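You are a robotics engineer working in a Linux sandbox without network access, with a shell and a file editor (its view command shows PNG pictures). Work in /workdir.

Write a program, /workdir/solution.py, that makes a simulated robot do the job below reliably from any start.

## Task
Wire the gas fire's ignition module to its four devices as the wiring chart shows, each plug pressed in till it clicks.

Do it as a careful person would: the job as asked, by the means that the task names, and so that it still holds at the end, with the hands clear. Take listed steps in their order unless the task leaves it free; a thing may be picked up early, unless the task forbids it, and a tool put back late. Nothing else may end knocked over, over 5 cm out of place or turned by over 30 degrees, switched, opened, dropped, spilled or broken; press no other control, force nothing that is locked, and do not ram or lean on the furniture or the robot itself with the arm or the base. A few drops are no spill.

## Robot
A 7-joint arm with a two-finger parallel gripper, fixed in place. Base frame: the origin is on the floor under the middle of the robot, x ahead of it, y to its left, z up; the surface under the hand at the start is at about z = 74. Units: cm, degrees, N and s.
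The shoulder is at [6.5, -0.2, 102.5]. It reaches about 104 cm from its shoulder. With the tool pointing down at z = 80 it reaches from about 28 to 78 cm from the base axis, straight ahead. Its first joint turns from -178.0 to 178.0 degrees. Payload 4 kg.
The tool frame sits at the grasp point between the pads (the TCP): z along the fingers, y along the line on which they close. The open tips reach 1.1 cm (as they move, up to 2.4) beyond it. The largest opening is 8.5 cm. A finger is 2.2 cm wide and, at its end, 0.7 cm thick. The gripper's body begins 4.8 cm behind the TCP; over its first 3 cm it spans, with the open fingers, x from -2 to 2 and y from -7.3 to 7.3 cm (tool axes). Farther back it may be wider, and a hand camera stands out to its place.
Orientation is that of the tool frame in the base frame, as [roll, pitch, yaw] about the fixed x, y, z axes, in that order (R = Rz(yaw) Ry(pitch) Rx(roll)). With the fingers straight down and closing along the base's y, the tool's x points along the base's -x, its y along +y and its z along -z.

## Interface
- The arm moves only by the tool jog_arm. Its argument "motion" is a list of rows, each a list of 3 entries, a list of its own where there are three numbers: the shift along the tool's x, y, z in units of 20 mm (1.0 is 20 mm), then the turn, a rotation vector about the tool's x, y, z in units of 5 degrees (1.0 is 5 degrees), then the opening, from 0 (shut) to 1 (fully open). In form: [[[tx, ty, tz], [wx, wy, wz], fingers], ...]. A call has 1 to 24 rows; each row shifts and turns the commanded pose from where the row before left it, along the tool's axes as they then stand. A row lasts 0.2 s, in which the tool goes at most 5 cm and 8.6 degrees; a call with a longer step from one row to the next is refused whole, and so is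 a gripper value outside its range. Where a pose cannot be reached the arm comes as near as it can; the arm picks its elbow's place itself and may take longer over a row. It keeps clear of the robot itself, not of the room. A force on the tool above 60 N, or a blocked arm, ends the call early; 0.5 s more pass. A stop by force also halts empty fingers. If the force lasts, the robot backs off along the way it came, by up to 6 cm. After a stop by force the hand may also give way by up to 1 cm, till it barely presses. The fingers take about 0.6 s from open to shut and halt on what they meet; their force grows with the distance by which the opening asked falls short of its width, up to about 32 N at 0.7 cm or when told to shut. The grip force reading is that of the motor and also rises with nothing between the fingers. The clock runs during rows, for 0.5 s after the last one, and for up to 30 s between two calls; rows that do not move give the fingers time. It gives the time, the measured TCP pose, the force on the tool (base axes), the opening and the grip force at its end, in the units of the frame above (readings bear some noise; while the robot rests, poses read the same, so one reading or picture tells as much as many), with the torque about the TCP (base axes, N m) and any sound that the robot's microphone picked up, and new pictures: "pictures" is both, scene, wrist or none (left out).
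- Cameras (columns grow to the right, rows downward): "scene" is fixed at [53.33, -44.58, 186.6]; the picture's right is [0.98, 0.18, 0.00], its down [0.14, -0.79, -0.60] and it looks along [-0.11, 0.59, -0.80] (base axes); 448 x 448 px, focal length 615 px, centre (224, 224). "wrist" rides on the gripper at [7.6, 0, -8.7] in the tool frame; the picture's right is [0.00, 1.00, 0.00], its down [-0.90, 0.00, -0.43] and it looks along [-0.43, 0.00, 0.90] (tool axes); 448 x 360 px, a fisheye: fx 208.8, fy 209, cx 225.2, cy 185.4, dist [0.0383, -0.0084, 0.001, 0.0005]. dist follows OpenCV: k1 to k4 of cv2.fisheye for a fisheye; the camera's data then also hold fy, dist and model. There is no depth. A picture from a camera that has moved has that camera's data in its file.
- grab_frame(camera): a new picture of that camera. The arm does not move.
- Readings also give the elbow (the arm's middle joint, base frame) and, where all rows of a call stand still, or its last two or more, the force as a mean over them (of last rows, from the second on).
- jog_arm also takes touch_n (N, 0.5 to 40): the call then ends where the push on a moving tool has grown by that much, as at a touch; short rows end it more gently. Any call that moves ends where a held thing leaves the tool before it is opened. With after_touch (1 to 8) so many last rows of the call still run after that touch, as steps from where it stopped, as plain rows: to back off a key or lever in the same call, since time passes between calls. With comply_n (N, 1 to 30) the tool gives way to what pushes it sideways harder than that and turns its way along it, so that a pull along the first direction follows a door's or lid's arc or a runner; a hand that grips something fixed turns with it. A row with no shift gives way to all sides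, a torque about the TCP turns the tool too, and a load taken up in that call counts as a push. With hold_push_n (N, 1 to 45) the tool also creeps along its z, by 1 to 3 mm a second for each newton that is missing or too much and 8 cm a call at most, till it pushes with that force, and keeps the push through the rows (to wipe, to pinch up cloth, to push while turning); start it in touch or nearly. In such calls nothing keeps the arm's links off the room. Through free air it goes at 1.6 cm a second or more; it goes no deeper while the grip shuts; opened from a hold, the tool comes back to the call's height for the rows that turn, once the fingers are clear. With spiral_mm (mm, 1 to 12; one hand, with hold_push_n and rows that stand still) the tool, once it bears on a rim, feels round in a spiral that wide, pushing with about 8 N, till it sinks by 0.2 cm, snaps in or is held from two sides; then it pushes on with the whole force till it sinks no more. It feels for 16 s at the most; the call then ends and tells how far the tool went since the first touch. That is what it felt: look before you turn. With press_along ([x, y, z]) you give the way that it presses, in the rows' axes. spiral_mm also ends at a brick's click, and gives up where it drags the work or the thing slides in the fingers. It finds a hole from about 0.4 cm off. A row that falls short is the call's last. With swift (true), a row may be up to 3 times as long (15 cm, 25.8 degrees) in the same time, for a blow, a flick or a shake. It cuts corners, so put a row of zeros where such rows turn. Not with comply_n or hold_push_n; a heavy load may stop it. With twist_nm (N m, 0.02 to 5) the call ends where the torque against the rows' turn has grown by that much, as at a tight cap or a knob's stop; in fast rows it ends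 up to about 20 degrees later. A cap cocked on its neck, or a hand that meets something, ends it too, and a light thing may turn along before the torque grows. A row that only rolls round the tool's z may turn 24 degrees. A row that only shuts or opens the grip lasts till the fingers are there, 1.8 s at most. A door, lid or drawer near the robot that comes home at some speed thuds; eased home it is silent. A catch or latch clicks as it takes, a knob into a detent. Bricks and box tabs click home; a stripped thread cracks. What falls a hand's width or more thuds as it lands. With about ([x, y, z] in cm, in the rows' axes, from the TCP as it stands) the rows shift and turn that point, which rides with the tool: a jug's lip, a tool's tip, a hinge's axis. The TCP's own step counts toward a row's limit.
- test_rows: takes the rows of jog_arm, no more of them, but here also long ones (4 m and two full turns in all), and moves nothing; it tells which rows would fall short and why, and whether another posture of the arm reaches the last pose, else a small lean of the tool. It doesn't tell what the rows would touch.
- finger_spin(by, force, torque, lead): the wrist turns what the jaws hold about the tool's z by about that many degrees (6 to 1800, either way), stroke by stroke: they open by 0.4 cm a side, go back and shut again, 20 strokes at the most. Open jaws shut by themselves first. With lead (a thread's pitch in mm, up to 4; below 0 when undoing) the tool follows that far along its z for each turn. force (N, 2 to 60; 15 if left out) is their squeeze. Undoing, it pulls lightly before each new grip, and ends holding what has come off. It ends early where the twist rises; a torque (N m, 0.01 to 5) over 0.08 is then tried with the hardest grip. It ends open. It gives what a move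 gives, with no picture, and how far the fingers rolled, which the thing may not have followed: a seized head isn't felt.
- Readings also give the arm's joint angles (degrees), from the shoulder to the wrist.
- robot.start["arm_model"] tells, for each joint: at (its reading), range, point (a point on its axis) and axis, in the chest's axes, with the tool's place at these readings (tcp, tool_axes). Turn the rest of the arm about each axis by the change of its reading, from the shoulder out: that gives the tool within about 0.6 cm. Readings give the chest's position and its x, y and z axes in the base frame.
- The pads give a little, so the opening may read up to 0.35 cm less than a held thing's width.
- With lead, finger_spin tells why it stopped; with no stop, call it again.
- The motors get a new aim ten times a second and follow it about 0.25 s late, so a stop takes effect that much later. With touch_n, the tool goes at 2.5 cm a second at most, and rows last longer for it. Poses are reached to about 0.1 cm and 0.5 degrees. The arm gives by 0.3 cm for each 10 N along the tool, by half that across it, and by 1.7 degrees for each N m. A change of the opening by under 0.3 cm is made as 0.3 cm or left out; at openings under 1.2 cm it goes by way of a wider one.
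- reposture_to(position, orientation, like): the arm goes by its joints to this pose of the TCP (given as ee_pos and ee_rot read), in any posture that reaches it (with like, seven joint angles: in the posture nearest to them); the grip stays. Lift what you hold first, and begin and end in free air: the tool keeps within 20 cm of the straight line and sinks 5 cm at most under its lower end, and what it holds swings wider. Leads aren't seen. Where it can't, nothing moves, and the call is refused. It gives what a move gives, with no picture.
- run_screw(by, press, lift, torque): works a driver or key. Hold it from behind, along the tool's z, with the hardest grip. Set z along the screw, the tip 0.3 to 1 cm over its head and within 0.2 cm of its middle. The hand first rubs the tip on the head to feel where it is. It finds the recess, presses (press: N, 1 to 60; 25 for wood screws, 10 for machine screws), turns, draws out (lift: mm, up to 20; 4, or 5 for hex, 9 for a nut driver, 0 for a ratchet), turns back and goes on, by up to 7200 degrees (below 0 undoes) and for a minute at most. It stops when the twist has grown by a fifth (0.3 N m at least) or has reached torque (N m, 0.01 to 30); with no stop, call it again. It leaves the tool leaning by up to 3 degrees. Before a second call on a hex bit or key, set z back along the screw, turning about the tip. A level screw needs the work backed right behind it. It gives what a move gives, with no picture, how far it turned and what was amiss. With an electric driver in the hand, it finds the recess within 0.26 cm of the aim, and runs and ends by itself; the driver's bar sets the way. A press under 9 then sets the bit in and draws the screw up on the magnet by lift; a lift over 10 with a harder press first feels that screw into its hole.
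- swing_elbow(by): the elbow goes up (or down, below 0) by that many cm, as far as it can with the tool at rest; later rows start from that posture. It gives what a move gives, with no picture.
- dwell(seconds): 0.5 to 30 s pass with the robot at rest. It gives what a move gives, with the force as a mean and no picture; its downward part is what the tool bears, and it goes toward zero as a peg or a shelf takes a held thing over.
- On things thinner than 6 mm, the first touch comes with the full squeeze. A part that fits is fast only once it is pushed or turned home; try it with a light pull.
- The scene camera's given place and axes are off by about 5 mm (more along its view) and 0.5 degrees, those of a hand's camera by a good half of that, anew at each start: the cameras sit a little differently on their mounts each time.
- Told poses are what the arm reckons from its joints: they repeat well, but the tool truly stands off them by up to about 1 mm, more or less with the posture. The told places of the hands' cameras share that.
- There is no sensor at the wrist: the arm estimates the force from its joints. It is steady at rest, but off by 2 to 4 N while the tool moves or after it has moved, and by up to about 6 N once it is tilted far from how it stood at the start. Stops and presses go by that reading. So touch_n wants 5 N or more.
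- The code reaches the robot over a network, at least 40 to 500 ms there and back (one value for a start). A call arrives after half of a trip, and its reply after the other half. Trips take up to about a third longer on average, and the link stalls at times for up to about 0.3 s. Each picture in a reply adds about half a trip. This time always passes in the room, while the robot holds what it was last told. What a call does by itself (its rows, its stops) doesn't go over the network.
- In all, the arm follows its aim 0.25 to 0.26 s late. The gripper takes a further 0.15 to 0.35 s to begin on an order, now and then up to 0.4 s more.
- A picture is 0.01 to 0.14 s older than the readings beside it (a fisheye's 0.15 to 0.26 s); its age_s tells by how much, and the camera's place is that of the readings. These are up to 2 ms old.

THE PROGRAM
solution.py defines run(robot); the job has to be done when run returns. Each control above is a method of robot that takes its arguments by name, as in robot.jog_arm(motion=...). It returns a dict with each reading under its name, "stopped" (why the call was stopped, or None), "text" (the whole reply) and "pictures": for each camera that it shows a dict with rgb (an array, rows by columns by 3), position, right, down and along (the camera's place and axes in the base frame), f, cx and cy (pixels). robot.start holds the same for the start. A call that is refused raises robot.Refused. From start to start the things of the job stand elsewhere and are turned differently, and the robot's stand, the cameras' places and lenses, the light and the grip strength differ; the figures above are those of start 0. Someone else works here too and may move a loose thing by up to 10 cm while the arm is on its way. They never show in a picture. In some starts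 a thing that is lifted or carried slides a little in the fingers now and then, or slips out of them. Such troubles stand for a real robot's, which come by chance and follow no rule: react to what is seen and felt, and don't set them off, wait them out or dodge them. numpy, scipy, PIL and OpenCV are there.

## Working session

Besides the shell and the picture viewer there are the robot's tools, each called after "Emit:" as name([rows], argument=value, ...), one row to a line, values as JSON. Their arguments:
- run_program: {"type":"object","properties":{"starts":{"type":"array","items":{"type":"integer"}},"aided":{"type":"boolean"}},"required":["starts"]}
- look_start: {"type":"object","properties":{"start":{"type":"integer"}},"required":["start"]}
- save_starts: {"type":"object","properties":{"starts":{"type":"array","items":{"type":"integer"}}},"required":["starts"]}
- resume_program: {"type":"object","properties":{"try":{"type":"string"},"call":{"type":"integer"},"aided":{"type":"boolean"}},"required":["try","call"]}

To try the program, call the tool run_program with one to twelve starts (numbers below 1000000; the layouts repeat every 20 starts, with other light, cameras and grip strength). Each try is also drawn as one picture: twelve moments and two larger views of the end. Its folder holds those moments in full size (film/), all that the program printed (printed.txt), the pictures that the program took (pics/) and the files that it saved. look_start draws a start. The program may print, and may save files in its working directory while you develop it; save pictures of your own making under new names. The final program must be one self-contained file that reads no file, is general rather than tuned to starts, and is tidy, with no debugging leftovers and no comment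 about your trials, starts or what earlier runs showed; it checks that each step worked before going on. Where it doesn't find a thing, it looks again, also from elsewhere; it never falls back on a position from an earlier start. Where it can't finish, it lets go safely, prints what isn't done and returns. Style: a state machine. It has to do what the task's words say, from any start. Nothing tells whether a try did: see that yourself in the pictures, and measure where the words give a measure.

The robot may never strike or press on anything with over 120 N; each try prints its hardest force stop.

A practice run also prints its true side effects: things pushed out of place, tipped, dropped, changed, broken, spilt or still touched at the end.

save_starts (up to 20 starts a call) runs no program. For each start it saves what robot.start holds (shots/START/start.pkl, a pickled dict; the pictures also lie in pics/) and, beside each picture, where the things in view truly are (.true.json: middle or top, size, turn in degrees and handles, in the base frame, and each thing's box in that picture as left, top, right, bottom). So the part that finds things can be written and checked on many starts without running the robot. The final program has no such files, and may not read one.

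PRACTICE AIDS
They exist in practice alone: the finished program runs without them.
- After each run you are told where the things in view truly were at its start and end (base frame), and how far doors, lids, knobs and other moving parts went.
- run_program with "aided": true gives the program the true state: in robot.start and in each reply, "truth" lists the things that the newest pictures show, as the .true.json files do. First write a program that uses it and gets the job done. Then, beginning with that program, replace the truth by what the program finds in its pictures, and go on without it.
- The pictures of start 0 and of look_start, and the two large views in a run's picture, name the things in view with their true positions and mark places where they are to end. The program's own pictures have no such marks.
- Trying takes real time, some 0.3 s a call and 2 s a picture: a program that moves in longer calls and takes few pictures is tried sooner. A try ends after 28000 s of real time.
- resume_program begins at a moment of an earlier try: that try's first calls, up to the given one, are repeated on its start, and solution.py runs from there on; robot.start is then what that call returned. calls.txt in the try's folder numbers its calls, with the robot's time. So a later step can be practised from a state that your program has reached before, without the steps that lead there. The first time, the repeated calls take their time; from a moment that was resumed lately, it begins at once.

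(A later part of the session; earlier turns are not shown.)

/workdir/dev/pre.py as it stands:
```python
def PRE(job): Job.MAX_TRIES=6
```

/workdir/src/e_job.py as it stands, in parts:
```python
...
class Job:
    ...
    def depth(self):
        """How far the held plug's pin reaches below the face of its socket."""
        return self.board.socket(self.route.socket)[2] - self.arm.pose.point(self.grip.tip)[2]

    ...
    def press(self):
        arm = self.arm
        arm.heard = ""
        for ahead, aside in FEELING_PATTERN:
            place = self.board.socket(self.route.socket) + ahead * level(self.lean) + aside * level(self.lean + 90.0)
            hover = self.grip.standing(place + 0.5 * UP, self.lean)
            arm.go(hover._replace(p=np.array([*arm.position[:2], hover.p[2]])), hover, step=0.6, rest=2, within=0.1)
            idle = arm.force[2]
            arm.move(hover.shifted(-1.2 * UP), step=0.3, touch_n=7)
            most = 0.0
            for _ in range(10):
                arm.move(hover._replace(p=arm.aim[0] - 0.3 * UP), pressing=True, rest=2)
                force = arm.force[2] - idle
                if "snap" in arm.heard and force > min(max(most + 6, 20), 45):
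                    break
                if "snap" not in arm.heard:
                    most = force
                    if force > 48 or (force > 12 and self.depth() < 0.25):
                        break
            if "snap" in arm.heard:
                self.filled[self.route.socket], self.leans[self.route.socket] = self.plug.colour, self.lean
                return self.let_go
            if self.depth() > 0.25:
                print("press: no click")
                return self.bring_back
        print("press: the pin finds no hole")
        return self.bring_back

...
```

```bash
cd /workdir && cat dev/debug.py && cat dev/odd.py && ls runs
```

```text
# ================= dev only
import pickle as _pk, time as _tm, builtins as _bi
_out=[]
def print(*a):
    t=' '.join(str(x) for x in a); _out.append(t)
    if t.startswith(('RESULT','Not done','dbg')): _bi.print(t)
np.set_printoptions(precision=2, suppress=True, linewidth=200)
class _Log:
    def __init__(s, robot):
        s._r=robot; s.start=robot.start; s.Refused=robot.Refused; s.n=0; s.truth=robot.start.get('truth',[]); s.log=[]; s.state=''
    def __getattr__(s,name):
        f=getattr(s._r,name)
        def call(**kw):
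            s.n+=1
            try: r=f(**kw)
            except s.Refused as e: print('      #%d REFUSED %s %s'%(s.n,name,str(e)[:150])); raise
            if r.get('truth'): s.truth=r['truth']
            s.log.append((s.n,name,s.state,{k:v for k,v in kw.items()},{k:v for k,v in r.items() if k!='pictures'},{c:{k:v for k,v in p.items() if k!='rgb'} for c,p in r.get('pictures',{}).items()}))
            if name=='reposture_to': print('      #%d repo'%s.n,np.round(r['joint angles']).astype(int))
            if name=='test_rows':
                if 'row' in str(r.get('would fall short','')): print('      #%d test: %s'%(s.n,r['text'][:140]))
            elif 'ee_pos' in r:
                if r['stopped'] and s.state not in('press','take') and (np.linalg.norm(r['contact_force'])>7 or kw.get('touch_n',99)>7):
                    s._r.grab_frame(camera='scene'); s._r.grab_frame(camera='wrist'); s.n+=2
                extra=[l for l in r['text'].split('\n') if l.split(':')[0] not in _KNOWN and not l.startswith('stops so far')]
                if VERBOSE or ((extra or r['stopped']) and not (s.state=='press' and all('heard: snap' in l or 'as much as was asked' in l for l in extra))):
                    print('      #%d %s t=%.0f p=%s F=%s w=%.2f J=%s %s'%(s.n,name[:4],r['time'],np.array(r['ee_pos']),np.array(r.get('mean force',r['contact_force'])),r['gripper_width'],np.round(r['joint angles']).astype(int),' | '.join(extra)[:220]))
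            return r
        return call
_KNOWN=['time','ee_pos','ee_rot','contact_force','mean force','torque','gripper_width','grip_force','joint angles','elbow','chest position','chest axes',"joints allow a turn about the tool's z of",'pictures']
def _tdir(t):
    y,k=np.radians([t['yaw'],t['tilt']]); return np.array([np.sin(y)*np.sin(k),-np.cos(y)*np.sin(k),-np.cos(k)])
def _near(L,colour,c):
    ts=[t for t in L.truth if t['name']==colour+' plug']
    return min(ts,key=lambda t:np.linalg.norm(t['centre']-c)) if ts else None
def _cmp(job,L,p):
    t=_near(L,p.colour,p.centre); s='%s %s az%.0f dip%.0f m%.2f'%(p.colour[0],job.board.local(p.centre),wrap(heading(p.direction)-job.board.azimuth),p.dip,p.match)
    if t: s+=' | err %s ang %.0f tilt %s'%(p.centre-t['centre'],np.degrees(np.arccos(np.clip(_tdir(t)@p.direction,-1,1))),t['tilt'])
    return s
def _after(job,L,name):
    b=job.board
    if name=='measure_board': print('  board',b.origin,round(b.azimuth,2),job.mount[:3],np.degrees(job.mount[3:]))
    if name=='survey':
        for p in job.scene.plugs:
            t=_near(L,p.colour,p.centre)
            if VERBOSE or (t and (np.linalg.norm(p.centre-t['centre'])>.35 or _tdir(t)@p.direction<.97)): print('   ',_cmp(job,L,p))
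        for t in L.truth:
            if 'plug' in t['name']:
                q=b.local(np.array(t['centre']))
                seated=abs(q[0])<.4 and abs(q[2]-5)<.25 and t['tilt']<5
                if not seated and not any(np.linalg.norm(p.centre-t['centre'])<1 for p in job.scene.plugs): print('    MISSED',t['name'],q,t['yaw'],t['tilt'])
    if name=='survey':
        print('    t=%.0f filled'%job.arm.reply['time'],sorted(job.filled),'loops',{c[0]:'%.0f/%.0f..%.0f'%(b.local(w)[:,2].max(),b.local(w)[:,0].min(),b.local(w)[:,0].max()) for c,w in job.scene.wired.items()},'h',[(t['name'][0],round(t['centre'][2]-79,1),t['tilt']) for t in L.truth if 'plug' in t['name'] and abs(b.local(np.array(t['centre']))[0])<.6 and t['tilt']<30 and (abs(t['centre'][2]-79)>.05 or t['tilt']>3)])
    if name=='fetch': print('  FETCH',job.route.socket,b.local(job.route.pick.pose.p),'tilt',job.route.pick.pose.tilt,'to',[b.local(p.p) for p in job.route.way],'cost %.1f'%job.route.cost,'w',job.arm.width)
    if name=='carry' and job.way_back:
        w=job.way_back[::-1]; print('    carry',[(b.local(p.point(job.grip.tip)).round().tolist(),round(p.azimuth-b.azimuth)) for p in w[1:]],'room/slack/drag',np.array(job.scene.sweep(job.arm,w,job.plug.colour)) if len(w)>1 else '','maxF',max(round(np.linalg.norm(r['contact_force'])) for n,_,st,_,r,_ in L.log if n>L.first and 'ee_pos' in r))
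    if name=='approach' and job.pick is not None and job.seat is not None:
        r=job.route
        print('  SOCKET',r.socket,'try',job.tries[r.socket],_cmp(job,L,job.plug),'cost %.1f'%r.cost)
        print('    pick tilt %.0f open %.1f cost %.1f az %.0f; seat %s az %.0f straight %.0f cost %.1f'%(job.pick.pose.tilt,job.pick.opening,job.pick.cost,job.pick.pose.azimuth-b.azimuth,b.local(job.seat.place)[:2],job.seat.azimuth-b.azimuth,(job.seat.straight or 0)-b.azimuth,job.seat.cost),'ASIDE '+job.plug.colour+' flip %d'%r.flip if r.aside else '')
    if name in('check_grip','aim'):
        a=job.arm; g=job.grip.plug(job.plug.colour,a); t=_near(L,job.plug.colour,g.centre)
        face=top_face(job.view(),g) if 'wrist' in a.reply.get('pictures',{}) else None
        print('    %s #%d: w %.2f reserve %.2f face %s'%(name,L.n,a.width,job.grip.reserve,face),('true off %s tilt %s'%(g.axes.T@(t['centre']-g.centre),t['tilt']) if t else ''),'lean %.0f'%(job.lean-b.azimuth) if name=='aim' else '')
    if name=='clear_socket' and L.n-L.first>3: print('    SWEPT',L.first,L.n)
    if name=='regrip' and job.tipped: print('    FLATTEN %.2f'%job.tipped,' '.join('%.2f/%.0f'%(r['ee_pos'][2]-74,r.get('mean force',r['contact_force'])[2]) for n,_,st,_,r,_ in L.log if n>L.first and 'ee_pos' in r))
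    if name=='press':
        print('    press:',' '.join('%.2f/%.0f%s'%(job.board.socket(job.route.socket)[2]-(np.array(r['ee_pos'])+Rotation.from_euler('xyz',r['ee_rot'],degrees=True).apply(job.grip.tip))[2],r.get('mean force',r['contact_force'])[2],('!' if 'heard' in r['text'] else '')+('s' if r['stopped'] else '')) for n,_,st,_,r,_ in L.log if n>L.first and 'ee_pos' in r))
def run(robot):
    import functools
    L=_Log(robot); job=Job(L); t0=_tm.time()
    def wrapstate(name):
        f=getattr(job,name)
        @functools.wraps(f)
        def g():
            L.state=name; L.first=L.n
            if VERBOSE or name in('survey','recover'): print('[%s] #%d'%(name,L.n))
            try: return f()
            finally:
                try: _after(job,L,name)
                except Exception as e: print('dbg',repr(e))
        setattr(job,name,g)
    for n in STATES:
        if hasattr(job,n): wrapstate(n)
    try:
        if 'PRE' in globals(): PRE(job)
        job.run()
        if job.board is not None:
            for t in L.truth:
                if 'plug' in t['name']: print('END',t['name'],job.board.local(np.array(t['centre'])),t['tilt'])
    finally:
        _pk.dump(dict(log=L.log,board=None if job.board is None else (*job.board.origin,job.board.azimuth),mount=job.mount),open('log.pkl','wb'))
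        print('RESULT filled',len(job.filled),'tries',list(job.tries.values()),'real %.0f'%(_tm.time()-t0))
        open('dbg.txt','w').write('\n'.join(_out)+'\n')
STATES='find_board search_board measure_board read_chart survey choose approach take set_down lean_back regrip carry check_grip aim bring_back press let_go inspect recover finish fetch clear_socket leave'.split()
import sys,glob,re
for f in sorted(glob.glob(f'/workdir/runs/{sys.argv[1]}_*/dbg.txt'),key=lambda f:int(re.search(r'start(\d+)',f).group(1))):
    print('==',f.split('/')[-2]); sock=''; lasth=''
    for l in open(f):
        l=l.rstrip()
        m=re.match(r'  SOCKET (\d) try (\d)',l)
        if m: sock=m.group(1)+'/'+m.group(2)
        if re.match(r'\[survey\]|  board|    pick|    check_grip|    aim|    carry|    press:|END|  SOCKET|    [rbyg] \[|All eight',l):
            m=re.search(r'maxF (\d+)',l)
            if m and int(m.group(1))>7: print('  ',sock,l.strip()[-60:])
            if 'ASIDE' in l and sock[0] in '5234': print('  ',sock,l.strip()[-80:])
            if l.startswith('    press:') and l.count('/')>13: print('  ',sock,'long press',l.count('/'))
            if l.startswith('END') and not re.search(r' 5\.[01 ] *\] [0-4]$',l): print('  ',l)
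            continue
        if l.startswith('    t=') or ' repo [' in l: continue
        l=re.sub(r'; the commanded pose.*','',l).replace('the force on the tool changed by as much as was asked','touch').replace('out of reach, approached as far as the arm can','OOR').replace(' (1 is at the shoulder)','')
        if l.strip()!=lasth or 'MISSED' not in l: print('  ',sock,l.strip()[:int(sys.argv[2]) if len(sys.argv)>2 else 190])
        if 'MISSED' in l: lasth=l.strip()
002_start1
003_start2
004_start7
005_start2
006_start2
007_start2
008_start2
009_start1
009_start2
010_start1
011_start1
012_start1
013_start0
013_start1
013_start14
013_start3
013_start4
013_start8
014_start14
014_start8
015_start8
016_start14
017_start0
017_start10
017_start11
017_start12
017_start14
017_start2
017_start3
017_start5
017_start6
017_start7
017_start8
017_start9
018_start14
019_start7
020_start8
```

```bash
cd /workdir && python3 - <<'E'
p='src/e_job.py'; s=open(p).read()
s=s.replace("""            most = 0.0
            for _ in range(10):""","""            most, touched = 0.0, self.depth()
            for _ in range(12):""")
s=s.replace("""                    if force > 48 or (force > 12 and self.depth() < 0.25):
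                        break""","""                    sinking = self.depth() > touched + 0.05
                    if force > (48 if self.depth() > 0.25 else 26 if sinking else 17):
                        break""")
open(p,'w').write(s)
E
./build.sh 0 dev/pre.py && grep -h "press:" runs/017_start{0,2,3}/dbg.txt runs/017_start{0,2,3}/printed.txt 2>/dev/null | cut -c1-220 | head -30
```

```text
    press: -0.48/-0 0.28/-0s 0.28/6 0.33/12 0.42/16 0.77/13! 0.83/19 0.83/26
    press: -0.40/1 -0.56/-0 0.07/-0s 0.12/4 0.28/9 0.39/13 0.74/14! 0.85/18 0.87/24
    press: -0.49/-2 0.25/-3s 0.28/3 0.43/6 0.58/10 0.92/10! 0.93/15 0.95/24
    press: -0.50/-1 0.33/-0s 0.32/5 0.36/13 0.47/20 0.52/26 0.56/31 1.07/28 1.07/34 1.60/27! 1.61/35 1.98/32
    press: -0.51/-2 0.27/-3s 0.27/4 0.37/9 0.63/10 0.84/12! 0.84/19
    press: -0.50/-1 0.39/-1s 0.38/5 0.43/10 0.77/11! 0.91/14 0.92/22
    press: -0.48/-1 0.26/-2s 0.26/4 0.29/8 0.43/14 0.46/17 0.85/15! 0.86/20 0.86/26
    press: -0.53/-2 0.35/-1s 0.36/4 0.42/10 0.69/11 0.91/13! 0.91/21
    press: -0.47/-1 0.32/-1s 0.32/5 0.37/10 0.50/15 0.74/16 0.95/20! 0.96/27
    press: -0.54/-2 0.32/-2s 0.32/4 0.43/9 0.52/15 0.92/12! 0.93/19 0.93/27
    press: -0.46/-1 0.42/-2s 0.43/4 0.54/10 0.86/9 1.02/13! 1.02/21
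    press: -0.57/-1 -0.45/-0 0.06/-1s 0.05/7 0.18/10 0.25/17 0.35/22 0.70/20! 0.71/30
    press: -0.57/-2 0.36/-3s 0.36/4 0.55/8 0.85/8! 0.86/16 0.86/24
    press: -0.52/-1 0.38/-0s 0.39/7 0.46/11 0.84/9! 0.92/15 0.92/23
    press: -0.52/-0 0.41/6 0.68/8 0.97/8! 0.99/14 1.00/20 1.00/27
    press: -0.56/-1 0.34/-1s 0.34/4 0.41/10 0.52/15 0.83/15! 0.94/21
    press: -0.53/-1 -0.04/-1s -0.05/5 -0.04/11 -0.04/17 -0.04/7 -0.05/-1 -0.54/-2 -0.06/1s -0.06/7 -0.06/13 -0.03/3 -0.32/-1 -0.55/-1 -0.01/-0s -0.01/5 -0.01/11 -0.06/2 -0.37/0 -0.47/-1 -0.06/-1s -0.06/5 -0.06/11 -0.06/1
    press: -0.45/-2 0.40/-2s 0.40/4 0.47/9 0.88/8! 0.92/14 0.92/21
    press: -0.46/0 0.36/-2s 0.37/8 0.53/11 0.79/11! 0.85/19 0.87/25
    press: -0.47/1 0.42/2s 0.43/8 0.54/13 0.82/12! 0.90/18 0.91/26
    press: -0.47/-3 0.30/-5s 0.30/2 0.35/8 0.61/11 0.84/12! 0.84/21
    press: -0.46/-0 0.31/0s 0.31/6 0.39/12 0.50/16 0.81/14! 0.93/20 0.94/26
    press: -0.46/0 0.23/1s 0.23/6 0.27/11 0.35/13 0.46/17 0.50/21 0.96/19! 0.96/24 0.97/29
    press: -0.49/-1 0.32/-1s 0.33/6 0.42/10 0.55/13 0.91/13! 0.94/18 0.95/25
```

Emit:
run_program(starts=[1,4,13,15,16,17,18,19,25,26,28,34], aided=true)

```text
start 1: the program ran to its end; ended at 928 s after 339 calls; force stops 0; side effects: none; picture: runs/021_start1/film.png
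truly, at the start (base frame, cm): red lead middle [67.0, 34.9, 74.3]; red plug middle [55.9, 31.5, 74.6], turned -45.0 degrees; red plug middle [63.8, 23.8, 74.6], turned -45.0 degrees; blue lead middle [46.5, 48.1, 74.3]; blue plug middle [37.3, 41.1, 74.6], turned -24.0 degrees; blue plug middle [47.3, 36.6, 74.6], turned -24.0 degrees; yellow lead middle [43.7, 55.4, 74.4]; yellow plug middle [32.2, 57.2, 74.6], turned -70.0 degrees; yellow plug middle [35.9, 46.8, 74.7], turned -71.0 degrees; green lead middle [77.9, 20.3, 74.3]; green plug middle [66.8, 17.2, 74.6], turned -46.0 degrees; green plug middle [74.4, 9.2, 74.6], turned -46.0 degrees
truly, at the end (base frame, cm): red lead middle [36.4, 30.4, 82.4]; red plug middle [30.3, 28.2, 79.0], turned -109.0 degrees; red plug middle [35.4, 23.0, 79.0], turned 114.0 degrees; blue lead middle [33.9, 31.0, 83.1]; blue plug middle [23.9, 34.5, 79.0], turned -111.0 degrees; blue plug middle [38.3, 20.0, 79.1], turned 114.0 degrees; yellow lead middle [51.4, 12.1, 81.2]; yellow plug middle [41.3, 17.1, 79.0], turned 145.0 degrees; yellow plug middle [55.7, 2.7, 79.1], turned 19.0 degrees; green lead middle [50.2, 10.3, 81.4]; green plug middle [49.4, 9.1, 79.0], turned -25.0 degrees; green plug middle [44.3, 14.1, 79.0], turned -32.0 degrees
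RESULT filled 8 tries [1, 1, 2, 1, 2, 1, 2, 1] real 1583

start 4: the program ran to its end; ended at 946 s after 372 calls; force stops 0; side effects: none; picture: runs/021_start4/film.png
truly, at the start (base frame, cm): red lead middle [57.7, 38.1, 74.3]; red plug middle [46.9, 35.0, 74.6], turned -44.0 degrees; red plug middle [54.8, 27.4, 74.6], turned -44.0 degrees; blue lead middle [55.4, 37.8, 74.3]; blue plug middle [43.8, 37.0, 74.6], turned -58.0 degrees; blue plug middle [49.7, 27.7, 74.6], turned -58.0 degrees; yellow lead middle [42.6, 54.4, 74.3]; yellow plug middle [32.9, 49.4, 74.6], turned -39.0 degrees; yellow plug middle [41.4, 42.4, 74.6], turned -39.0 degrees; green lead middle [66.9, 24.1, 74.3]; green plug middle [59.9, 14.9, 74.6], turned -10.0 degrees; green plug middle [70.7, 13.1, 74.6], turned -10.0 degrees; wiring chart middle [59.4, 58.0, 87.3], turned -48.0 degrees
truly, at the end (base frame, cm): red lead middle [30.4, 26.0, 82.3]; red plug middle [23.2, 28.1, 79.0], turned -106.0 degrees; red plug middle [28.3, 23.0, 79.0], turned 121.0 degrees; blue lead middle [26.4, 30.7, 81.5]; blue plug middle [16.8, 34.5, 79.1], turned -107.0 degrees; blue plug middle [31.2, 20.1, 79.0], turned 129.0 degrees; yellow lead middle [44.3, 12.7, 81.5]; yellow plug middle [34.2, 17.2, 79.0], turned 144.0 degrees; yellow plug middle [48.7, 2.7, 79.0], turned 19.0 degrees; green lead middle [42.1, 13.6, 81.2]; green plug middle [42.3, 9.1, 79.0], turned -16.0 degrees; green plug middle [37.2, 14.2, 79.0], turned -43.0 degrees
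RESULT filled 8 tries [1, 1, 2, 1, 2, 1, 2, 1] real 1697

start 13: the program ran to its end; ended at 943 s after 383 calls; force stops 0; side effects: none; picture: runs/021_start13/film.png
truly, at the start (base frame, cm): red lead middle [67.3, 24.6, 74.3]; red plug middle [55.8, 23.5, 74.6], turned -56.0 degrees; red plug middle [61.9, 14.4, 74.6], turned -56.0 degrees; blue lead middle [51.2, 37.5, 74.3]; blue plug middle [41.3, 31.5, 74.6], turned -30.0 degrees; blue plug middle [50.8, 26.0, 74.6], turned -30.0 degrees; yellow lead middle [38.9, 45.5, 74.3]; yellow plug middle [28.1, 41.6, 74.6], turned -42.0 degrees; yellow plug middle [36.3, 34.3, 74.6], turned -42.0 degrees; green lead middle [77.3, 11.5, 74.3]; green plug middle [68.1, 4.6, 74.6], turned -25.0 degrees; green plug middle [78.1, 0.0, 74.6], turned -25.0 degrees
truly, at the end (base frame, cm): red lead middle [36.4, 22.2, 80.8]; red plug middle [30.3, 21.1, 79.1], turned -125.0 degrees; red plug middle [35.4, 16.0, 79.0], turned 119.0 degrees; blue lead middle [33.9, 23.7, 82.4]; blue plug middle [23.9, 27.4, 79.0], turned -109.0 degrees; blue plug middle [38.4, 12.9, 79.1], turned 120.0 degrees; yellow lead middle [50.4, 4.6, 82.2]; yellow plug middle [41.3, 10.1, 79.0], turned 53.0 degrees; yellow plug middle [55.7, -4.4, 79.0], turned 18.0 degrees; green lead middle [50.2, 3.5, 81.2]; green plug middle [49.4, 2.0, 79.0], turned -35.0 degrees; green plug middle [44.3, 7.1, 79.0], turned -50.0 degrees
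RESULT filled 8 tries [1, 1, 2, 1, 2, 1, 2, 1] real 1638

start 15: the program ran to its end; ended at 998 s after 396 calls; force stops 0; side effects: none; picture: runs/021_start15/film.png
truly, at the start (base frame, cm): red lead middle [62.1, -17.7, 74.4]; red plug middle [55.6, -8.2, 74.7], turned -115.0 degrees; red plug middle [50.6, -18.0, 74.6], turned -117.0 degrees; blue lead middle [59.4, -6.6, 74.3]; blue plug middle [49.2, -1.2, 74.6], turned -90.0 degrees; blue plug middle [49.3, -12.2, 74.6], turned -90.0 degrees; yellow lead middle [55.2, 8.0, 74.3]; yellow plug middle [48.0, 17.0, 74.6], turned -113.0 degrees; yellow plug middle [43.7, 6.9, 74.6], turned -113.0 degrees; green lead middle [67.2, -32.0, 74.3]; green plug middle [57.6, -25.3, 74.6], turned -95.0 degrees; green plug middle [56.6, -36.2, 74.6], turned -95.0 degrees; wiring chart middle [79.4, -6.5, 87.3], turned -95.0 degrees
truly, at the end (base frame, cm): red lead middle [36.8, -4.8, 81.5]; red plug middle [31.3, -1.5, 79.0], turned 177.0 degrees; red plug middle [31.3, -8.7, 79.0], turned 78.0 degrees; blue lead middle [35.8, -2.0, 82.6]; blue plug middle [31.3, 7.5, 79.1], turned -156.0 degrees; blue plug middle [31.3, -12.9, 79.0], turned 78.0 degrees; yellow lead middle [35.0, -28.0, 81.0]; yellow plug middle [31.3, -17.2, 79.1], turned 93.0 degrees; yellow plug middle [31.3, -37.5, 79.0], turned -26.0 degrees; green lead middle [33.4, -22.6, 83.3]; green plug middle [31.3, -21.3, 79.0], turned 65.0 degrees; green plug middle [31.3, -28.5, 79.1], turned -40.0 degrees
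RESULT filled 8 tries [2, 1, 1, 1, 2, 1, 2, 1] real 1843

start 16: the program ran to its end; ended at 995 s after 379 calls; force stops 0; side effects: none; picture: runs/021_start16/film.png
truly, at the start (base frame, cm): red lead middle [69.6, 35.7, 74.3]; red plug middle [59.1, 31.5, 74.6], turned -39.0 degrees; red plug middle [67.6, 24.6, 74.6], turned -39.0 degrees; blue lead middle [57.9, 44.3, 74.3]; blue plug middle [47.0, 48.1, 74.6], turned -81.0 degrees; blue plug middle [48.8, 37.2, 74.6], turned -81.0 degrees; yellow lead middle [41.7, 64.8, 74.3]; yellow plug middle [33.9, 56.2, 74.6], turned -14.0 degrees; yellow plug middle [44.6, 53.6, 74.6], turned -14.0 degrees; green lead middle [74.0, 26.9, 74.3]; green plug middle [62.5, 26.2, 74.6], turned -58.0 degrees; green plug middle [68.3, 16.8, 74.6], turned -58.0 degrees
truly, at the end (base frame, cm): red lead middle [40.5, 34.4, 80.3]; red plug middle [33.8, 31.7, 79.1], turned -108.0 degrees; red plug middle [38.9, 26.7, 79.1], turned 120.0 degrees; blue lead middle [35.2, 30.6, 87.9]; blue plug middle [27.4, 38.0, 79.0], turned -105.0 degrees; blue plug middle [41.9, 23.6, 79.0], turned -147.0 degrees; yellow lead middle [55.4, 16.0, 83.3]; yellow plug middle [44.8, 20.7, 79.0], turned 141.0 degrees; yellow plug middle [59.3, 6.2, 79.0], turned 22.0 degrees; green lead middle [55.5, 18.8, 83.3]; green plug middle [47.8, 17.7, 79.0], turned -120.0 degrees; green plug middle [52.9, 12.6, 79.0], turned 0.0 degrees
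RESULT filled 8 tries [1, 2, 2, 1, 1, 3, 1, 1] real 1864

start 17: the program ran to its end; ended at 1278 s after 493 calls; force stops 0; side effects: none; picture: runs/021_start17/film.png
truly, at the start (base frame, cm): red lead middle [56.1, -3.4, 74.3]; red plug middle [47.2, 4.7, 74.6], turned -104.0 degrees; red plug middle [45.4, -6.2, 74.6], turned -104.0 degrees; blue lead middle [55.7, 7.2, 74.4]; blue plug middle [44.5, 10.1, 74.6], turned -72.0 degrees; blue plug middle [47.5, -0.8, 74.6], turned -79.0 degrees; yellow lead middle [59.3, 16.9, 74.4]; yellow plug middle [53.9, 27.2, 74.6], turned -125.0 degrees; yellow plug middle [47.8, 18.2, 74.6], turned -122.0 degrees; green lead middle [56.7, -27.2, 74.3]; green plug middle [46.4, -22.1, 74.6], turned -88.0 degrees; green plug middle [46.8, -33.1, 74.6], turned -88.0 degrees; wiring chart middle [77.9, -11.4, 87.3], turned -96.0 degrees
truly, at the end (base frame, cm): red lead middle [37.4, 5.0, 84.4]; red plug middle [31.3, 8.5, 79.0], turned -162.0 degrees; red plug middle [31.3, 1.3, 79.0], turned 10.0 degrees; blue lead middle [36.6, 6.3, 81.2]; blue plug middle [31.4, 17.4, 79.1], turned -147.0 degrees; blue plug middle [31.3, -3.0, 79.0], turned 8.0 degrees; yellow lead middle [30.7, -17.3, 81.3]; yellow plug middle [31.3, -27.5, 79.0], turned 65.0 degrees; yellow plug middle [31.3, -7.1, 79.0], turned -174.0 degrees; green lead middle [31.4, -12.2, 80.9]; green plug middle [31.3, -18.5, 79.0], turned -50.0 degrees; green plug middle [31.3, -11.3, 79.0], turned -114.0 degrees
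RESULT filled 8 tries [2, 1, 1, 2, 2, 2, 3, 2] real 2389

start 18: the program ran to its end; ended at 1298 s after 419 calls; force stops 0; side effects: none; picture: runs/021_start18/film.png
truly, at the start (base frame, cm): red lead middle [63.5, 29.6, 74.3]; red plug middle [52.1, 27.6, 74.6], turned -52.0 degrees; red plug middle [59.0, 19.0, 74.6], turned -52.0 degrees; blue lead middle [50.9, 45.7, 74.3]; blue plug middle [39.4, 46.4, 74.6], turned -64.0 degrees; blue plug middle [44.0, 36.4, 74.6], turned -65.0 degrees; yellow lead middle [47.3, 53.3, 74.4]; yellow plug middle [36.0, 50.4, 74.6], turned -47.0 degrees; yellow plug middle [43.8, 42.4, 74.6], turned -50.0 degrees; green lead middle [77.1, 17.1, 74.3]; green plug middle [65.6, 15.7, 74.6], turned -55.0 degrees; green plug middle [71.9, 6.7, 74.6], turned -55.0 degrees
truly, at the end (base frame, cm): red lead middle [32.7, 31.0, 82.0]; red plug middle [26.7, 31.7, 79.1], turned -108.0 degrees; red plug middle [31.8, 26.6, 79.1], turned 174.0 degrees; blue lead middle [32.1, 33.4, 81.6]; blue plug middle [20.4, 38.0, 79.1], turned -105.0 degrees; blue plug middle [34.9, 23.6, 79.1], turned 99.0 degrees; yellow lead middle [45.9, 13.7, 86.0]; yellow plug middle [52.2, 6.2, 79.0], turned -67.0 degrees; yellow plug middle [37.8, 20.7, 79.0], turned -42.0 degrees; green lead middle [42.6, 17.0, 88.6]; green plug middle [40.7, 17.7, 79.0], turned 57.0 degrees; green plug middle [45.8, 12.6, 79.0], turned -20.0 degrees
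RESULT filled 8 tries [1, 1, 2, 1, 1, 1, 4, 2] real 2273

start 19: the program ran to its end; ended at 1010 s after 391 calls; force stops 0; side effects: none; picture: runs/021_start19/film.png
truly, at the start (base frame, cm): red lead middle [57.9, 33.3, 74.3]; red plug middle [46.5, 31.4, 74.6], turned -52.0 degrees; red plug middle [53.2, 22.7, 74.6], turned -52.0 degrees; blue lead middle [47.5, 50.8, 74.3]; blue plug middle [36.6, 47.1, 74.6], turned -43.0 degrees; blue plug middle [44.6, 39.6, 74.6], turned -43.0 degrees; yellow lead middle [33.7, 67.9, 74.3]; yellow plug middle [26.8, 58.6, 74.6], turned -9.0 degrees; yellow plug middle [37.6, 57.0, 74.6], turned -9.0 degrees; green lead middle [75.1, 22.4, 74.3]; green plug middle [67.6, 22.6, 74.6], turned -79.0 degrees; green plug middle [69.7, 11.8, 74.6], turned -79.0 degrees
truly, at the end (base frame, cm): red lead middle [32.3, 33.0, 80.8]; red plug middle [26.8, 31.7, 79.1], turned -116.0 degrees; red plug middle [31.8, 26.6, 79.0], turned 159.0 degrees; blue lead middle [29.9, 34.1, 82.6]; blue plug middle [20.4, 38.0, 79.1], turned -103.0 degrees; blue plug middle [34.8, 23.6, 79.0], turned 160.0 degrees; yellow lead middle [47.7, 15.6, 80.9]; yellow plug middle [37.8, 20.7, 79.0], turned 138.0 degrees; yellow plug middle [52.2, 6.3, 79.0], turned 15.0 degrees; green lead middle [41.6, 13.0, 85.1]; green plug middle [45.8, 12.6, 79.0], turned -19.0 degrees; green plug middle [40.7, 17.7, 79.0], turned -123.0 degrees
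RESULT filled 8 tries [2, 1, 2, 1, 2, 1, 1, 1] real 1696

start 25: the program ran to its end; ended at 976 s after 392 calls; force stops 0; side effects: none; picture: runs/021_start25/film.png
truly, at the start (base frame, cm): red lead middle [58.9, -16.4, 74.4]; red plug middle [47.4, -15.2, 74.6], turned -68.0 degrees; red plug middle [51.6, -25.3, 74.6], turned -68.0 degrees; blue lead middle [60.5, -7.9, 74.3]; blue plug middle [53.4, 1.1, 74.6], turned -114.0 degrees; blue plug middle [49.0, -8.9, 74.7], turned -111.0 degrees; yellow lead middle [66.0, 12.7, 74.3]; yellow plug middle [55.9, 18.2, 74.6], turned -90.0 degrees; yellow plug middle [55.8, 7.2, 74.6], turned -90.0 degrees; green lead middle [54.9, -46.2, 74.3]; green plug middle [49.3, -36.1, 74.6], turned -123.0 degrees; green plug middle [43.4, -45.4, 74.6], turned -123.0 degrees
truly, at the end (base frame, cm): red lead middle [35.4, -2.5, 79.4]; red plug middle [31.3, 3.5, 79.0], turned -179.0 degrees; red plug middle [31.3, -3.7, 79.0], turned 6.0 degrees; blue lead middle [31.9, 1.9, 81.8]; blue plug middle [31.3, -7.9, 79.0], turned -100.0 degrees; blue plug middle [31.3, 12.5, 79.0], turned -155.0 degrees; yellow lead middle [35.1, -22.8, 81.3]; yellow plug middle [31.4, -12.1, 79.1], turned 94.0 degrees; yellow plug middle [31.3, -32.5, 79.0], turned -29.0 degrees; green lead middle [34.1, -21.7, 81.4]; green plug middle [31.3, -23.5, 79.0], turned -64.0 degrees; green plug middle [31.3, -16.3, 79.0], turned -116.0 degrees
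RESULT filled 8 tries [2, 1, 2, 3, 1, 1, 2, 1] real 1767

start 26: the program ran to its end; ended at 999 s after 377 calls; force stops 0; side effects: none; picture: runs/021_start26/film.png
truly, at the start (base frame, cm): red lead middle [59.6, -8.2, 74.3]; red plug middle [48.2, -7.1, 74.6], turned -67.0 degrees; red plug middle [52.4, -17.3, 74.6], turned -67.0 degrees; blue lead middle [59.8, -7.2, 74.4]; blue plug middle [49.6, -2.0, 74.6], turned -83.0 degrees; blue plug middle [49.8, -13.3, 74.6], turned -89.0 degrees; yellow lead middle [58.7, 15.6, 74.3]; yellow plug middle [47.3, 17.8, 74.6], turned -72.0 degrees; yellow plug middle [50.6, 7.3, 74.6], turned -72.0 degrees; green lead middle [58.6, -42.2, 74.3]; green plug middle [47.9, -37.8, 74.6], turned -84.0 degrees; green plug middle [49.0, -48.8, 74.6], turned -84.0 degrees; wiring chart middle [77.7, -17.2, 87.3], turned -93.0 degrees
truly, at the end (base frame, cm): red lead middle [37.1, -6.5, 81.9]; red plug middle [31.3, -1.5, 79.0], turned 169.0 degrees; red plug middle [31.3, -8.7, 79.0], turned 12.0 degrees; blue lead middle [35.6, -2.0, 82.7]; blue plug middle [31.3, 7.5, 79.0], turned -164.0 degrees; blue plug middle [31.3, -12.9, 79.0], turned 78.0 degrees; yellow lead middle [34.0, -27.4, 82.5]; yellow plug middle [31.3, -17.1, 79.0], turned 10.0 degrees; yellow plug middle [31.3, -37.5, 79.0], turned -33.0 degrees; green lead middle [34.3, -25.8, 81.0]; green plug middle [31.3, -28.5, 79.0], turned -79.0 degrees; green plug middle [31.3, -21.3, 79.0], turned -116.0 degrees
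RESULT filled 8 tries [1, 1, 2, 2, 2, 1, 2, 1] real 1762

start 28: the program ran to its end; ended at 1154 s after 453 calls; force stops 0; side effects: none; picture: runs/021_start28/film.png
truly, at the start (base frame, cm): red lead middle [61.7, 39.6, 74.3]; red plug middle [54.6, 30.5, 74.6], turned -17.0 degrees; red plug middle [65.3, 28.6, 74.6], turned -9.0 degrees; blue lead middle [60.1, 37.5, 74.4]; blue plug middle [49.0, 34.4, 74.6], turned -45.0 degrees; blue plug middle [56.6, 26.5, 74.6], turned -46.0 degrees; yellow lead middle [52.4, 55.5, 74.3]; yellow plug middle [43.5, 49.0, 74.6], turned -31.0 degrees; yellow plug middle [52.9, 43.4, 74.6], turned -31.0 degrees; green lead middle [85.3, 25.8, 74.3]; green plug middle [73.6, 22.3, 74.6], turned -9.0 degrees; green plug middle [84.5, 20.6, 74.6], turned -9.0 degrees
truly, at the end (base frame, cm): red lead middle [47.7, 26.4, 81.5]; red plug middle [40.9, 24.6, 79.0], turned -107.0 degrees; red plug middle [46.0, 19.5, 79.0], turned 11.0 degrees; blue lead middle [44.5, 26.1, 83.0]; blue plug middle [34.6, 31.0, 79.1], turned -111.0 degrees; blue plug middle [49.0, 16.6, 79.0], turned 126.0 degrees; yellow lead middle [61.6, 9.0, 81.2]; yellow plug middle [51.9, 13.6, 79.0], turned 144.0 degrees; yellow plug middle [66.3, -0.8, 79.0], turned 22.0 degrees; green lead middle [57.8, 7.8, 85.8]; green plug middle [60.0, 5.5, 79.0], turned -8.0 degrees; green plug middle [54.9, 10.6, 79.0], turned -109.0 degrees
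RESULT filled 8 tries [1, 2, 2, 4, 1, 1, 2, 1] real 2100

start 34: the program ran to its end; ended at 888 s after 372 calls; force stops 0; side effects: none; picture: runs/021_start34/film.png
truly, at the start (base frame, cm): red lead middle [72.3, 29.7, 74.3]; red plug middle [60.8, 31.0, 74.6], turned -68.0 degrees; red plug middle [64.9, 20.8, 74.6], turned -68.0 degrees; blue lead middle [61.5, 46.1, 74.3]; blue plug middle [50.9, 42.3, 74.6], turned -37.0 degrees; blue plug middle [59.7, 35.6, 74.6], turned -37.0 degrees; yellow lead middle [41.9, 61.2, 74.3]; yellow plug middle [34.0, 52.7, 74.6], turned -15.0 degrees; yellow plug middle [44.7, 49.9, 74.6], turned -15.0 degrees; green lead middle [85.0, 25.8, 74.3]; green plug middle [76.2, 18.4, 74.6], turned -22.0 degrees; green plug middle [86.4, 14.3, 74.6], turned -22.0 degrees
truly, at the end (base frame, cm): red lead middle [43.4, 29.3, 81.2]; red plug middle [37.3, 28.2, 79.0], turned -115.0 degrees; red plug middle [42.5, 23.0, 79.0], turned 130.0 degrees; blue lead middle [41.3, 31.3, 83.5]; blue plug middle [31.0, 34.5, 79.0], turned -111.0 degrees; blue plug middle [45.5, 20.1, 79.1], turned 57.0 degrees; yellow lead middle [58.2, 11.9, 80.9]; yellow plug middle [48.4, 17.1, 79.0], turned 135.0 degrees; yellow plug middle [62.8, 2.7, 79.0], turned 25.0 degrees; green lead middle [49.4, 9.6, 81.9]; green plug middle [56.4, 9.0, 79.0], turned -18.0 degrees; green plug middle [51.3, 14.2, 79.0], turned -103.0 degrees
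RESULT filled 8 tries [1, 1, 2, 1, 3, 1, 1, 1] real 1597
```

```bash
cd /workdir && python3 dev/odd.py 021 170
```

```text
== 021_start1
   4/1 RESULT filled 8 tries [1, 1, 2, 1, 2, 1, 2, 1] real 1583
== 021_start4
   1/1 #87 jog_ t=235 p=[47.15 35.41 77.06] F=[-0.6 -1.1  0.3] w=2.96 J=[37 50 -6 85  7 46  1] stopped in row 5: touch
   0/2 long press 23
   3/1 SWEPT 248 266
   4/1 RESULT filled 8 tries [1, 1, 2, 1, 2, 1, 2, 1] real 1697
== 021_start13
   1/2 FLATTEN 0.77 2.29/-2 3.22/-2 3.22/-1 3.07/3 3.06/8 3.03/12 2.94/16 2.80/19 2.56/20 2.23/21 2.35/2 2.34/2
   1/2 long press 22
   3/1 SWEPT 265 283
   4/1 RESULT filled 8 tries [1, 1, 2, 1, 2, 1, 2, 1] real 1638
== 021_start15
   6/1 FLATTEN 1.10 2.51/0 3.57/0 3.53/1 3.50/6 3.21/8 3.19/12 3.18/17 3.16/22 3.16/25 3.10/31 3.09/35 3.08/-0 3.09/-0
   6/1 check_grip: the plug is not in the jaws
   6/1 [recover] #38
   6/2 long press 25
   3/1 SWEPT 263 281
   4/1 long press 19
   4/1 RESULT filled 8 tries [2, 1, 1, 1, 2, 1, 2, 1] real 1843
== 021_start16
   5/1 st 1.0 az 7; seat [ 23.98 -13.55] az -2 straight -45 cost 1.6 ASIDE red flip 180
   3/1 #229 jog_ t=621 p=[46.38 40.64 86.17] F=[-4.2 -3.9 -0.5] w=1.32 J=[ 51  38   7  89  -2  42 -12] stopped in row 8: touch
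   3/1 set_down: stopped in row 8: touch
   3/1 [recover] #229
   3/1 #230 jog_ t=624 p=[46.52 40.6  84.32] F=[-2.7 -4.6  1.6] w=1.32 J=[ 51  40   7  90  -2  38 -13] stopped in row 3: touch
   3/2 #246 jog_ t=661 p=[44.27 39.89 77.55] F=[-0.4  0.6  1.4] w=0.25 J=[44 50 -3 83  3 47  8] stopped in row 1: touch
   3/2 set_down: stopped in row 1: touch
   3/2 [recover] #246
   3/3 #262 jog_ t=708 p=[39.09 51.24 77.24] F=[-0.2 -0.1  1.9] w=1.29 J=[ 32  61 -35  71  17  52  74] stopped in row 4: touch
   3/3 SWEPT 273 291
   4/1 RESULT filled 8 tries [1, 2, 2, 1, 1, 3, 1, 1] real 1864
== 021_start17
   6/1 FLATTEN 1.06 2.37/2 3.58/0 3.58/0 3.54/6 3.49/12 3.48/17 3.47/21 3.46/27 3.44/33 3.54/2 3.54/1
   6/1 check_grip: the plug is not in the jaws
   6/1 [recover] #36
   1/1 FLATTEN 0.88 2.39/1 3.35/1 3.32/1 3.31/7 3.30/12 3.18/15 2.79/15 2.76/20 2.26/17 2.30/3 2.30/2
   2/1 cost 0.8 az 23; seat [23.7   7.33] az 29 straight 0 cost 1.7 ASIDE blue flip 180
   0/2 #236 jog_ t=581 p=[47.44 26.77 76.73] F=[-1.7 -0.5  1.7] w=1.60 J=[ 13  48 -19  96   1  39  92] stopped in row 4: the held thing left the tool
   0/2 #239 jog_ t=582 p=[47.75 26.16 76.85] F=[-0.4  1.   0.3] w=1.32 J=[ -2  55 -30  93  -4  43 106] stopped in row 4: the held thing left the tool
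   3/1  1.2 az -36; seat [18.75 27.32] az -60 straight 0 cost 1.5 ASIDE yellow flip 180
   3/1 #276 jog_ t=665 p=[50.12 22.05 77.66] F=[-2.2  1.6 -0.4] w=1.32 J=[ 40  45  14  97  -5  40 -86] stopped in row 3: touch
   3/1 MISSED yellow plug [17.79 27.9   0.7 ] -155.0 88
   3/2 SWEPT 299 309
   3/2 #338 jog_ t=838 p=[55.01 17.18 76.36] F=[-0.3  1.   1.6] w=3.00 J=[ 28  48  15  92 -16  42 -79] stopped in row 7: touch
   3/2 FETCH 7 [23.72 22.27  2.6 ] tilt 0.0 to [array([23.72, 22.27, 13.  ]), array([17.73, 15.  , 13.  ]), array([14.8 , 15.  ,  4.45])] cost 13.4 w 2.96
   3/2 MISSED yellow plug [7.53 9.87 2.3 ] -140.0 39
   3/2 FETCH 7 [15.57 14.81  4.98] tilt 0.0 to [array([15.57, 14.81, 13.  ]), array([17.72, 14.8 , 13.  ]), array([14.8 , 14.8 ,  4.45])] cost 12.6 w 3.0
   3/2 MISSED yellow plug [7.43 9.57 2.4 ] -154.0 34
   7/3 MISSED yellow plug [7.43 8.27 2.  ] -175.0 43
   7/3 FETCH 4 [4.96 1.27 7.44] tilt 25.0 to [array([ 4.96,  1.27, 15.  ]), array([ 17.02, -22.5 ,  15.  ]), array([ 13.2 , -22.5 ,   5.05])] cost 14.9 w 2.96
   4/2 FLATTEN 0.85 2.39/-1 3.25/-1 3.25/-1 3.24/3 3.03/6 2.71/6 2.57/9 2.56/15 2.41/17 2.44/-0 2.44/-0
   4/2 SWEPT 457 475
   4/2 RESULT filled 8 tries [2, 1, 1, 2, 2, 2, 3, 2] real 2389
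== 021_start18
   1/2 long press 14
   3/1 long press 22
   3/1 MISSED yellow plug [ 7.45 14.01  1.6 ] -136.0 62
   7/2 check_grip: the plug is not in the jaws
   7/2 [recover] #296
   7/2 MISSED yellow plug [ 7.45 14.01  1.6 ] -135.0 63
   7/3 check_grip: the plug is not in the jaws
   7/3 [recover] #315
   7/3 MISSED yellow plug [7.44 7.37 2.  ] 129.0 44
   7/4 MISSED yellow plug [7.37 7.44 2.  ] 135.0 46
   7/4 FETCH 4 [4.58 0.82 9.81] tilt 0.0 to [array([ 4.58,  0.82, 16.  ]), array([ 16.68, -22.5 ,  16.  ]), array([ 13.  , -22.5 ,   5.35])] cost 13.6 w 3.04
   4/2 RESULT filled 8 tries [1, 1, 2, 1, 1, 1, 4, 2] real 2273
== 021_start19
   1/2 long press 24
   0/2 long press 23
   3/1 SWEPT 285 303
   4/1 RESULT filled 8 tries [2, 1, 2, 1, 2, 1, 1, 1] real 1696
== 021_start25
   1/1 #105 jog_ t=285 p=[47.63 -2.31 77.68] F=[-1.4  1.1  1.4] w=1.32 J=[  6  38  13 112 -15  31 -43] stopped in row 3: touch
   1/2 #121 jog_ t=339 p=[45.38  5.   77.35] F=[-1.9  1.4  1. ] w=1.36 J=[ 21  37   1 121  42  25  61] stopped in row 4: touch
   2/1 0 cost 0.0 az 70; seat [19.95 21.3 ] az 50 straight 0 cost 1.8 ASIDE blue flip 0
   2/2 0 cost 0.0 az 57; seat [26.07 24.26] az 41 straight 0 cost 2.9 ASIDE blue flip 0
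   3/1 #257 jog_ t=661 p=[56.75  4.06 77.11] F=[-1.4  0.8  1.3] w=3.04 J=[ -6  43 -16 106  31  23 -33] stopped in row 5: touch
   3/1 SWEPT 271 289
   4/1 RESULT filled 8 tries [2, 1, 2, 3, 1, 1, 2, 1] real 1767
== 021_start26
   1/2 FLATTEN 0.82 2.42/-2 3.20/-3 3.19/-2 3.16/3 3.16/7 3.14/12 2.80/13 2.57/14 2.23/13 2.25/-0 2.25/-1
   2/1 ost 0.0 az 10; seat [25.66  6.45] az -15 straight 0 cost 1.9 ASIDE blue flip 180
   4/1 RESULT filled 8 tries [1, 1, 2, 2, 2, 1, 2, 1] real 1762
== 021_start28
   5/1 FLATTEN 1.05 2.42/-0 3.47/-0 3.48/-1 3.25/1 3.21/4 3.17/8 3.14/11 3.11/15 3.08/18 3.07/21 3.07/24 3.06/28 3.05/31 3.15/1 3.10/-1
   5/1 check_grip: the plug is not in the jaws
   5/1 [recover] #75
   2/1 ost 0.0 az 3; seat [14.53 -6.85] az 33 straight -45 cost 2.6 ASIDE blue flip 180
   2/1 MISSED blue plug [12.76 14.72  0.6 ] -40.0 90
   2/2 #193 jog_ t=506 p=[65.9  28.09 76.73] F=[-0.1 -2.1  0.3] w=1.32 J=[ 31  64  16  52 -16  66 -52] stopped in row 1: touch
   2/2 set_down: stopped in row 1: touch
   2/2 [recover] #193
   2/2 MISSED blue plug [12.69 14.65  0.6 ] -53.0 90
   2/3 FLATTEN 1.19 2.46/-1 3.62/-1 3.63/-1 3.50/2 3.49/7 3.47/12 3.46/17 3.45/20 3.44/26 3.43/31 3.53/1 3.50/1
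   2/3 check_grip: the plug is not in the jaws
   2/3 [recover] #224
   2/3 MISSED blue plug [12.55 14.79  0.6 ] -75.0 90
   0/1 long press 22
   3/1 FLATTEN 0.69 2.38/-1 3.18/-1 3.14/-1 3.04/2 2.82/3 2.82/7 2.81/14 2.74/17 2.65/22 2.54/25 2.30/25 2.33/-0 2.33/-1
   4/1 RESULT filled 8 tries [1, 2, 2, 4, 1, 1, 2, 1] real 2100
== 021_start34
   0/2 check_grip: the plug is not in the jaws
   0/2 [recover] #192
   3/1 SWEPT 253 271
   4/1 FLATTEN 0.70 2.48/-1 3.14/-2 3.16/-2 3.16/3 3.13/7 3.13/11 3.01/14 2.85/15 2.61/16 2.60/19 2.48/23 2.52/-1 2.52/-1
   4/1 RESULT filled 8 tries [1, 1, 2, 1, 3, 1, 1, 1] real 1597
```

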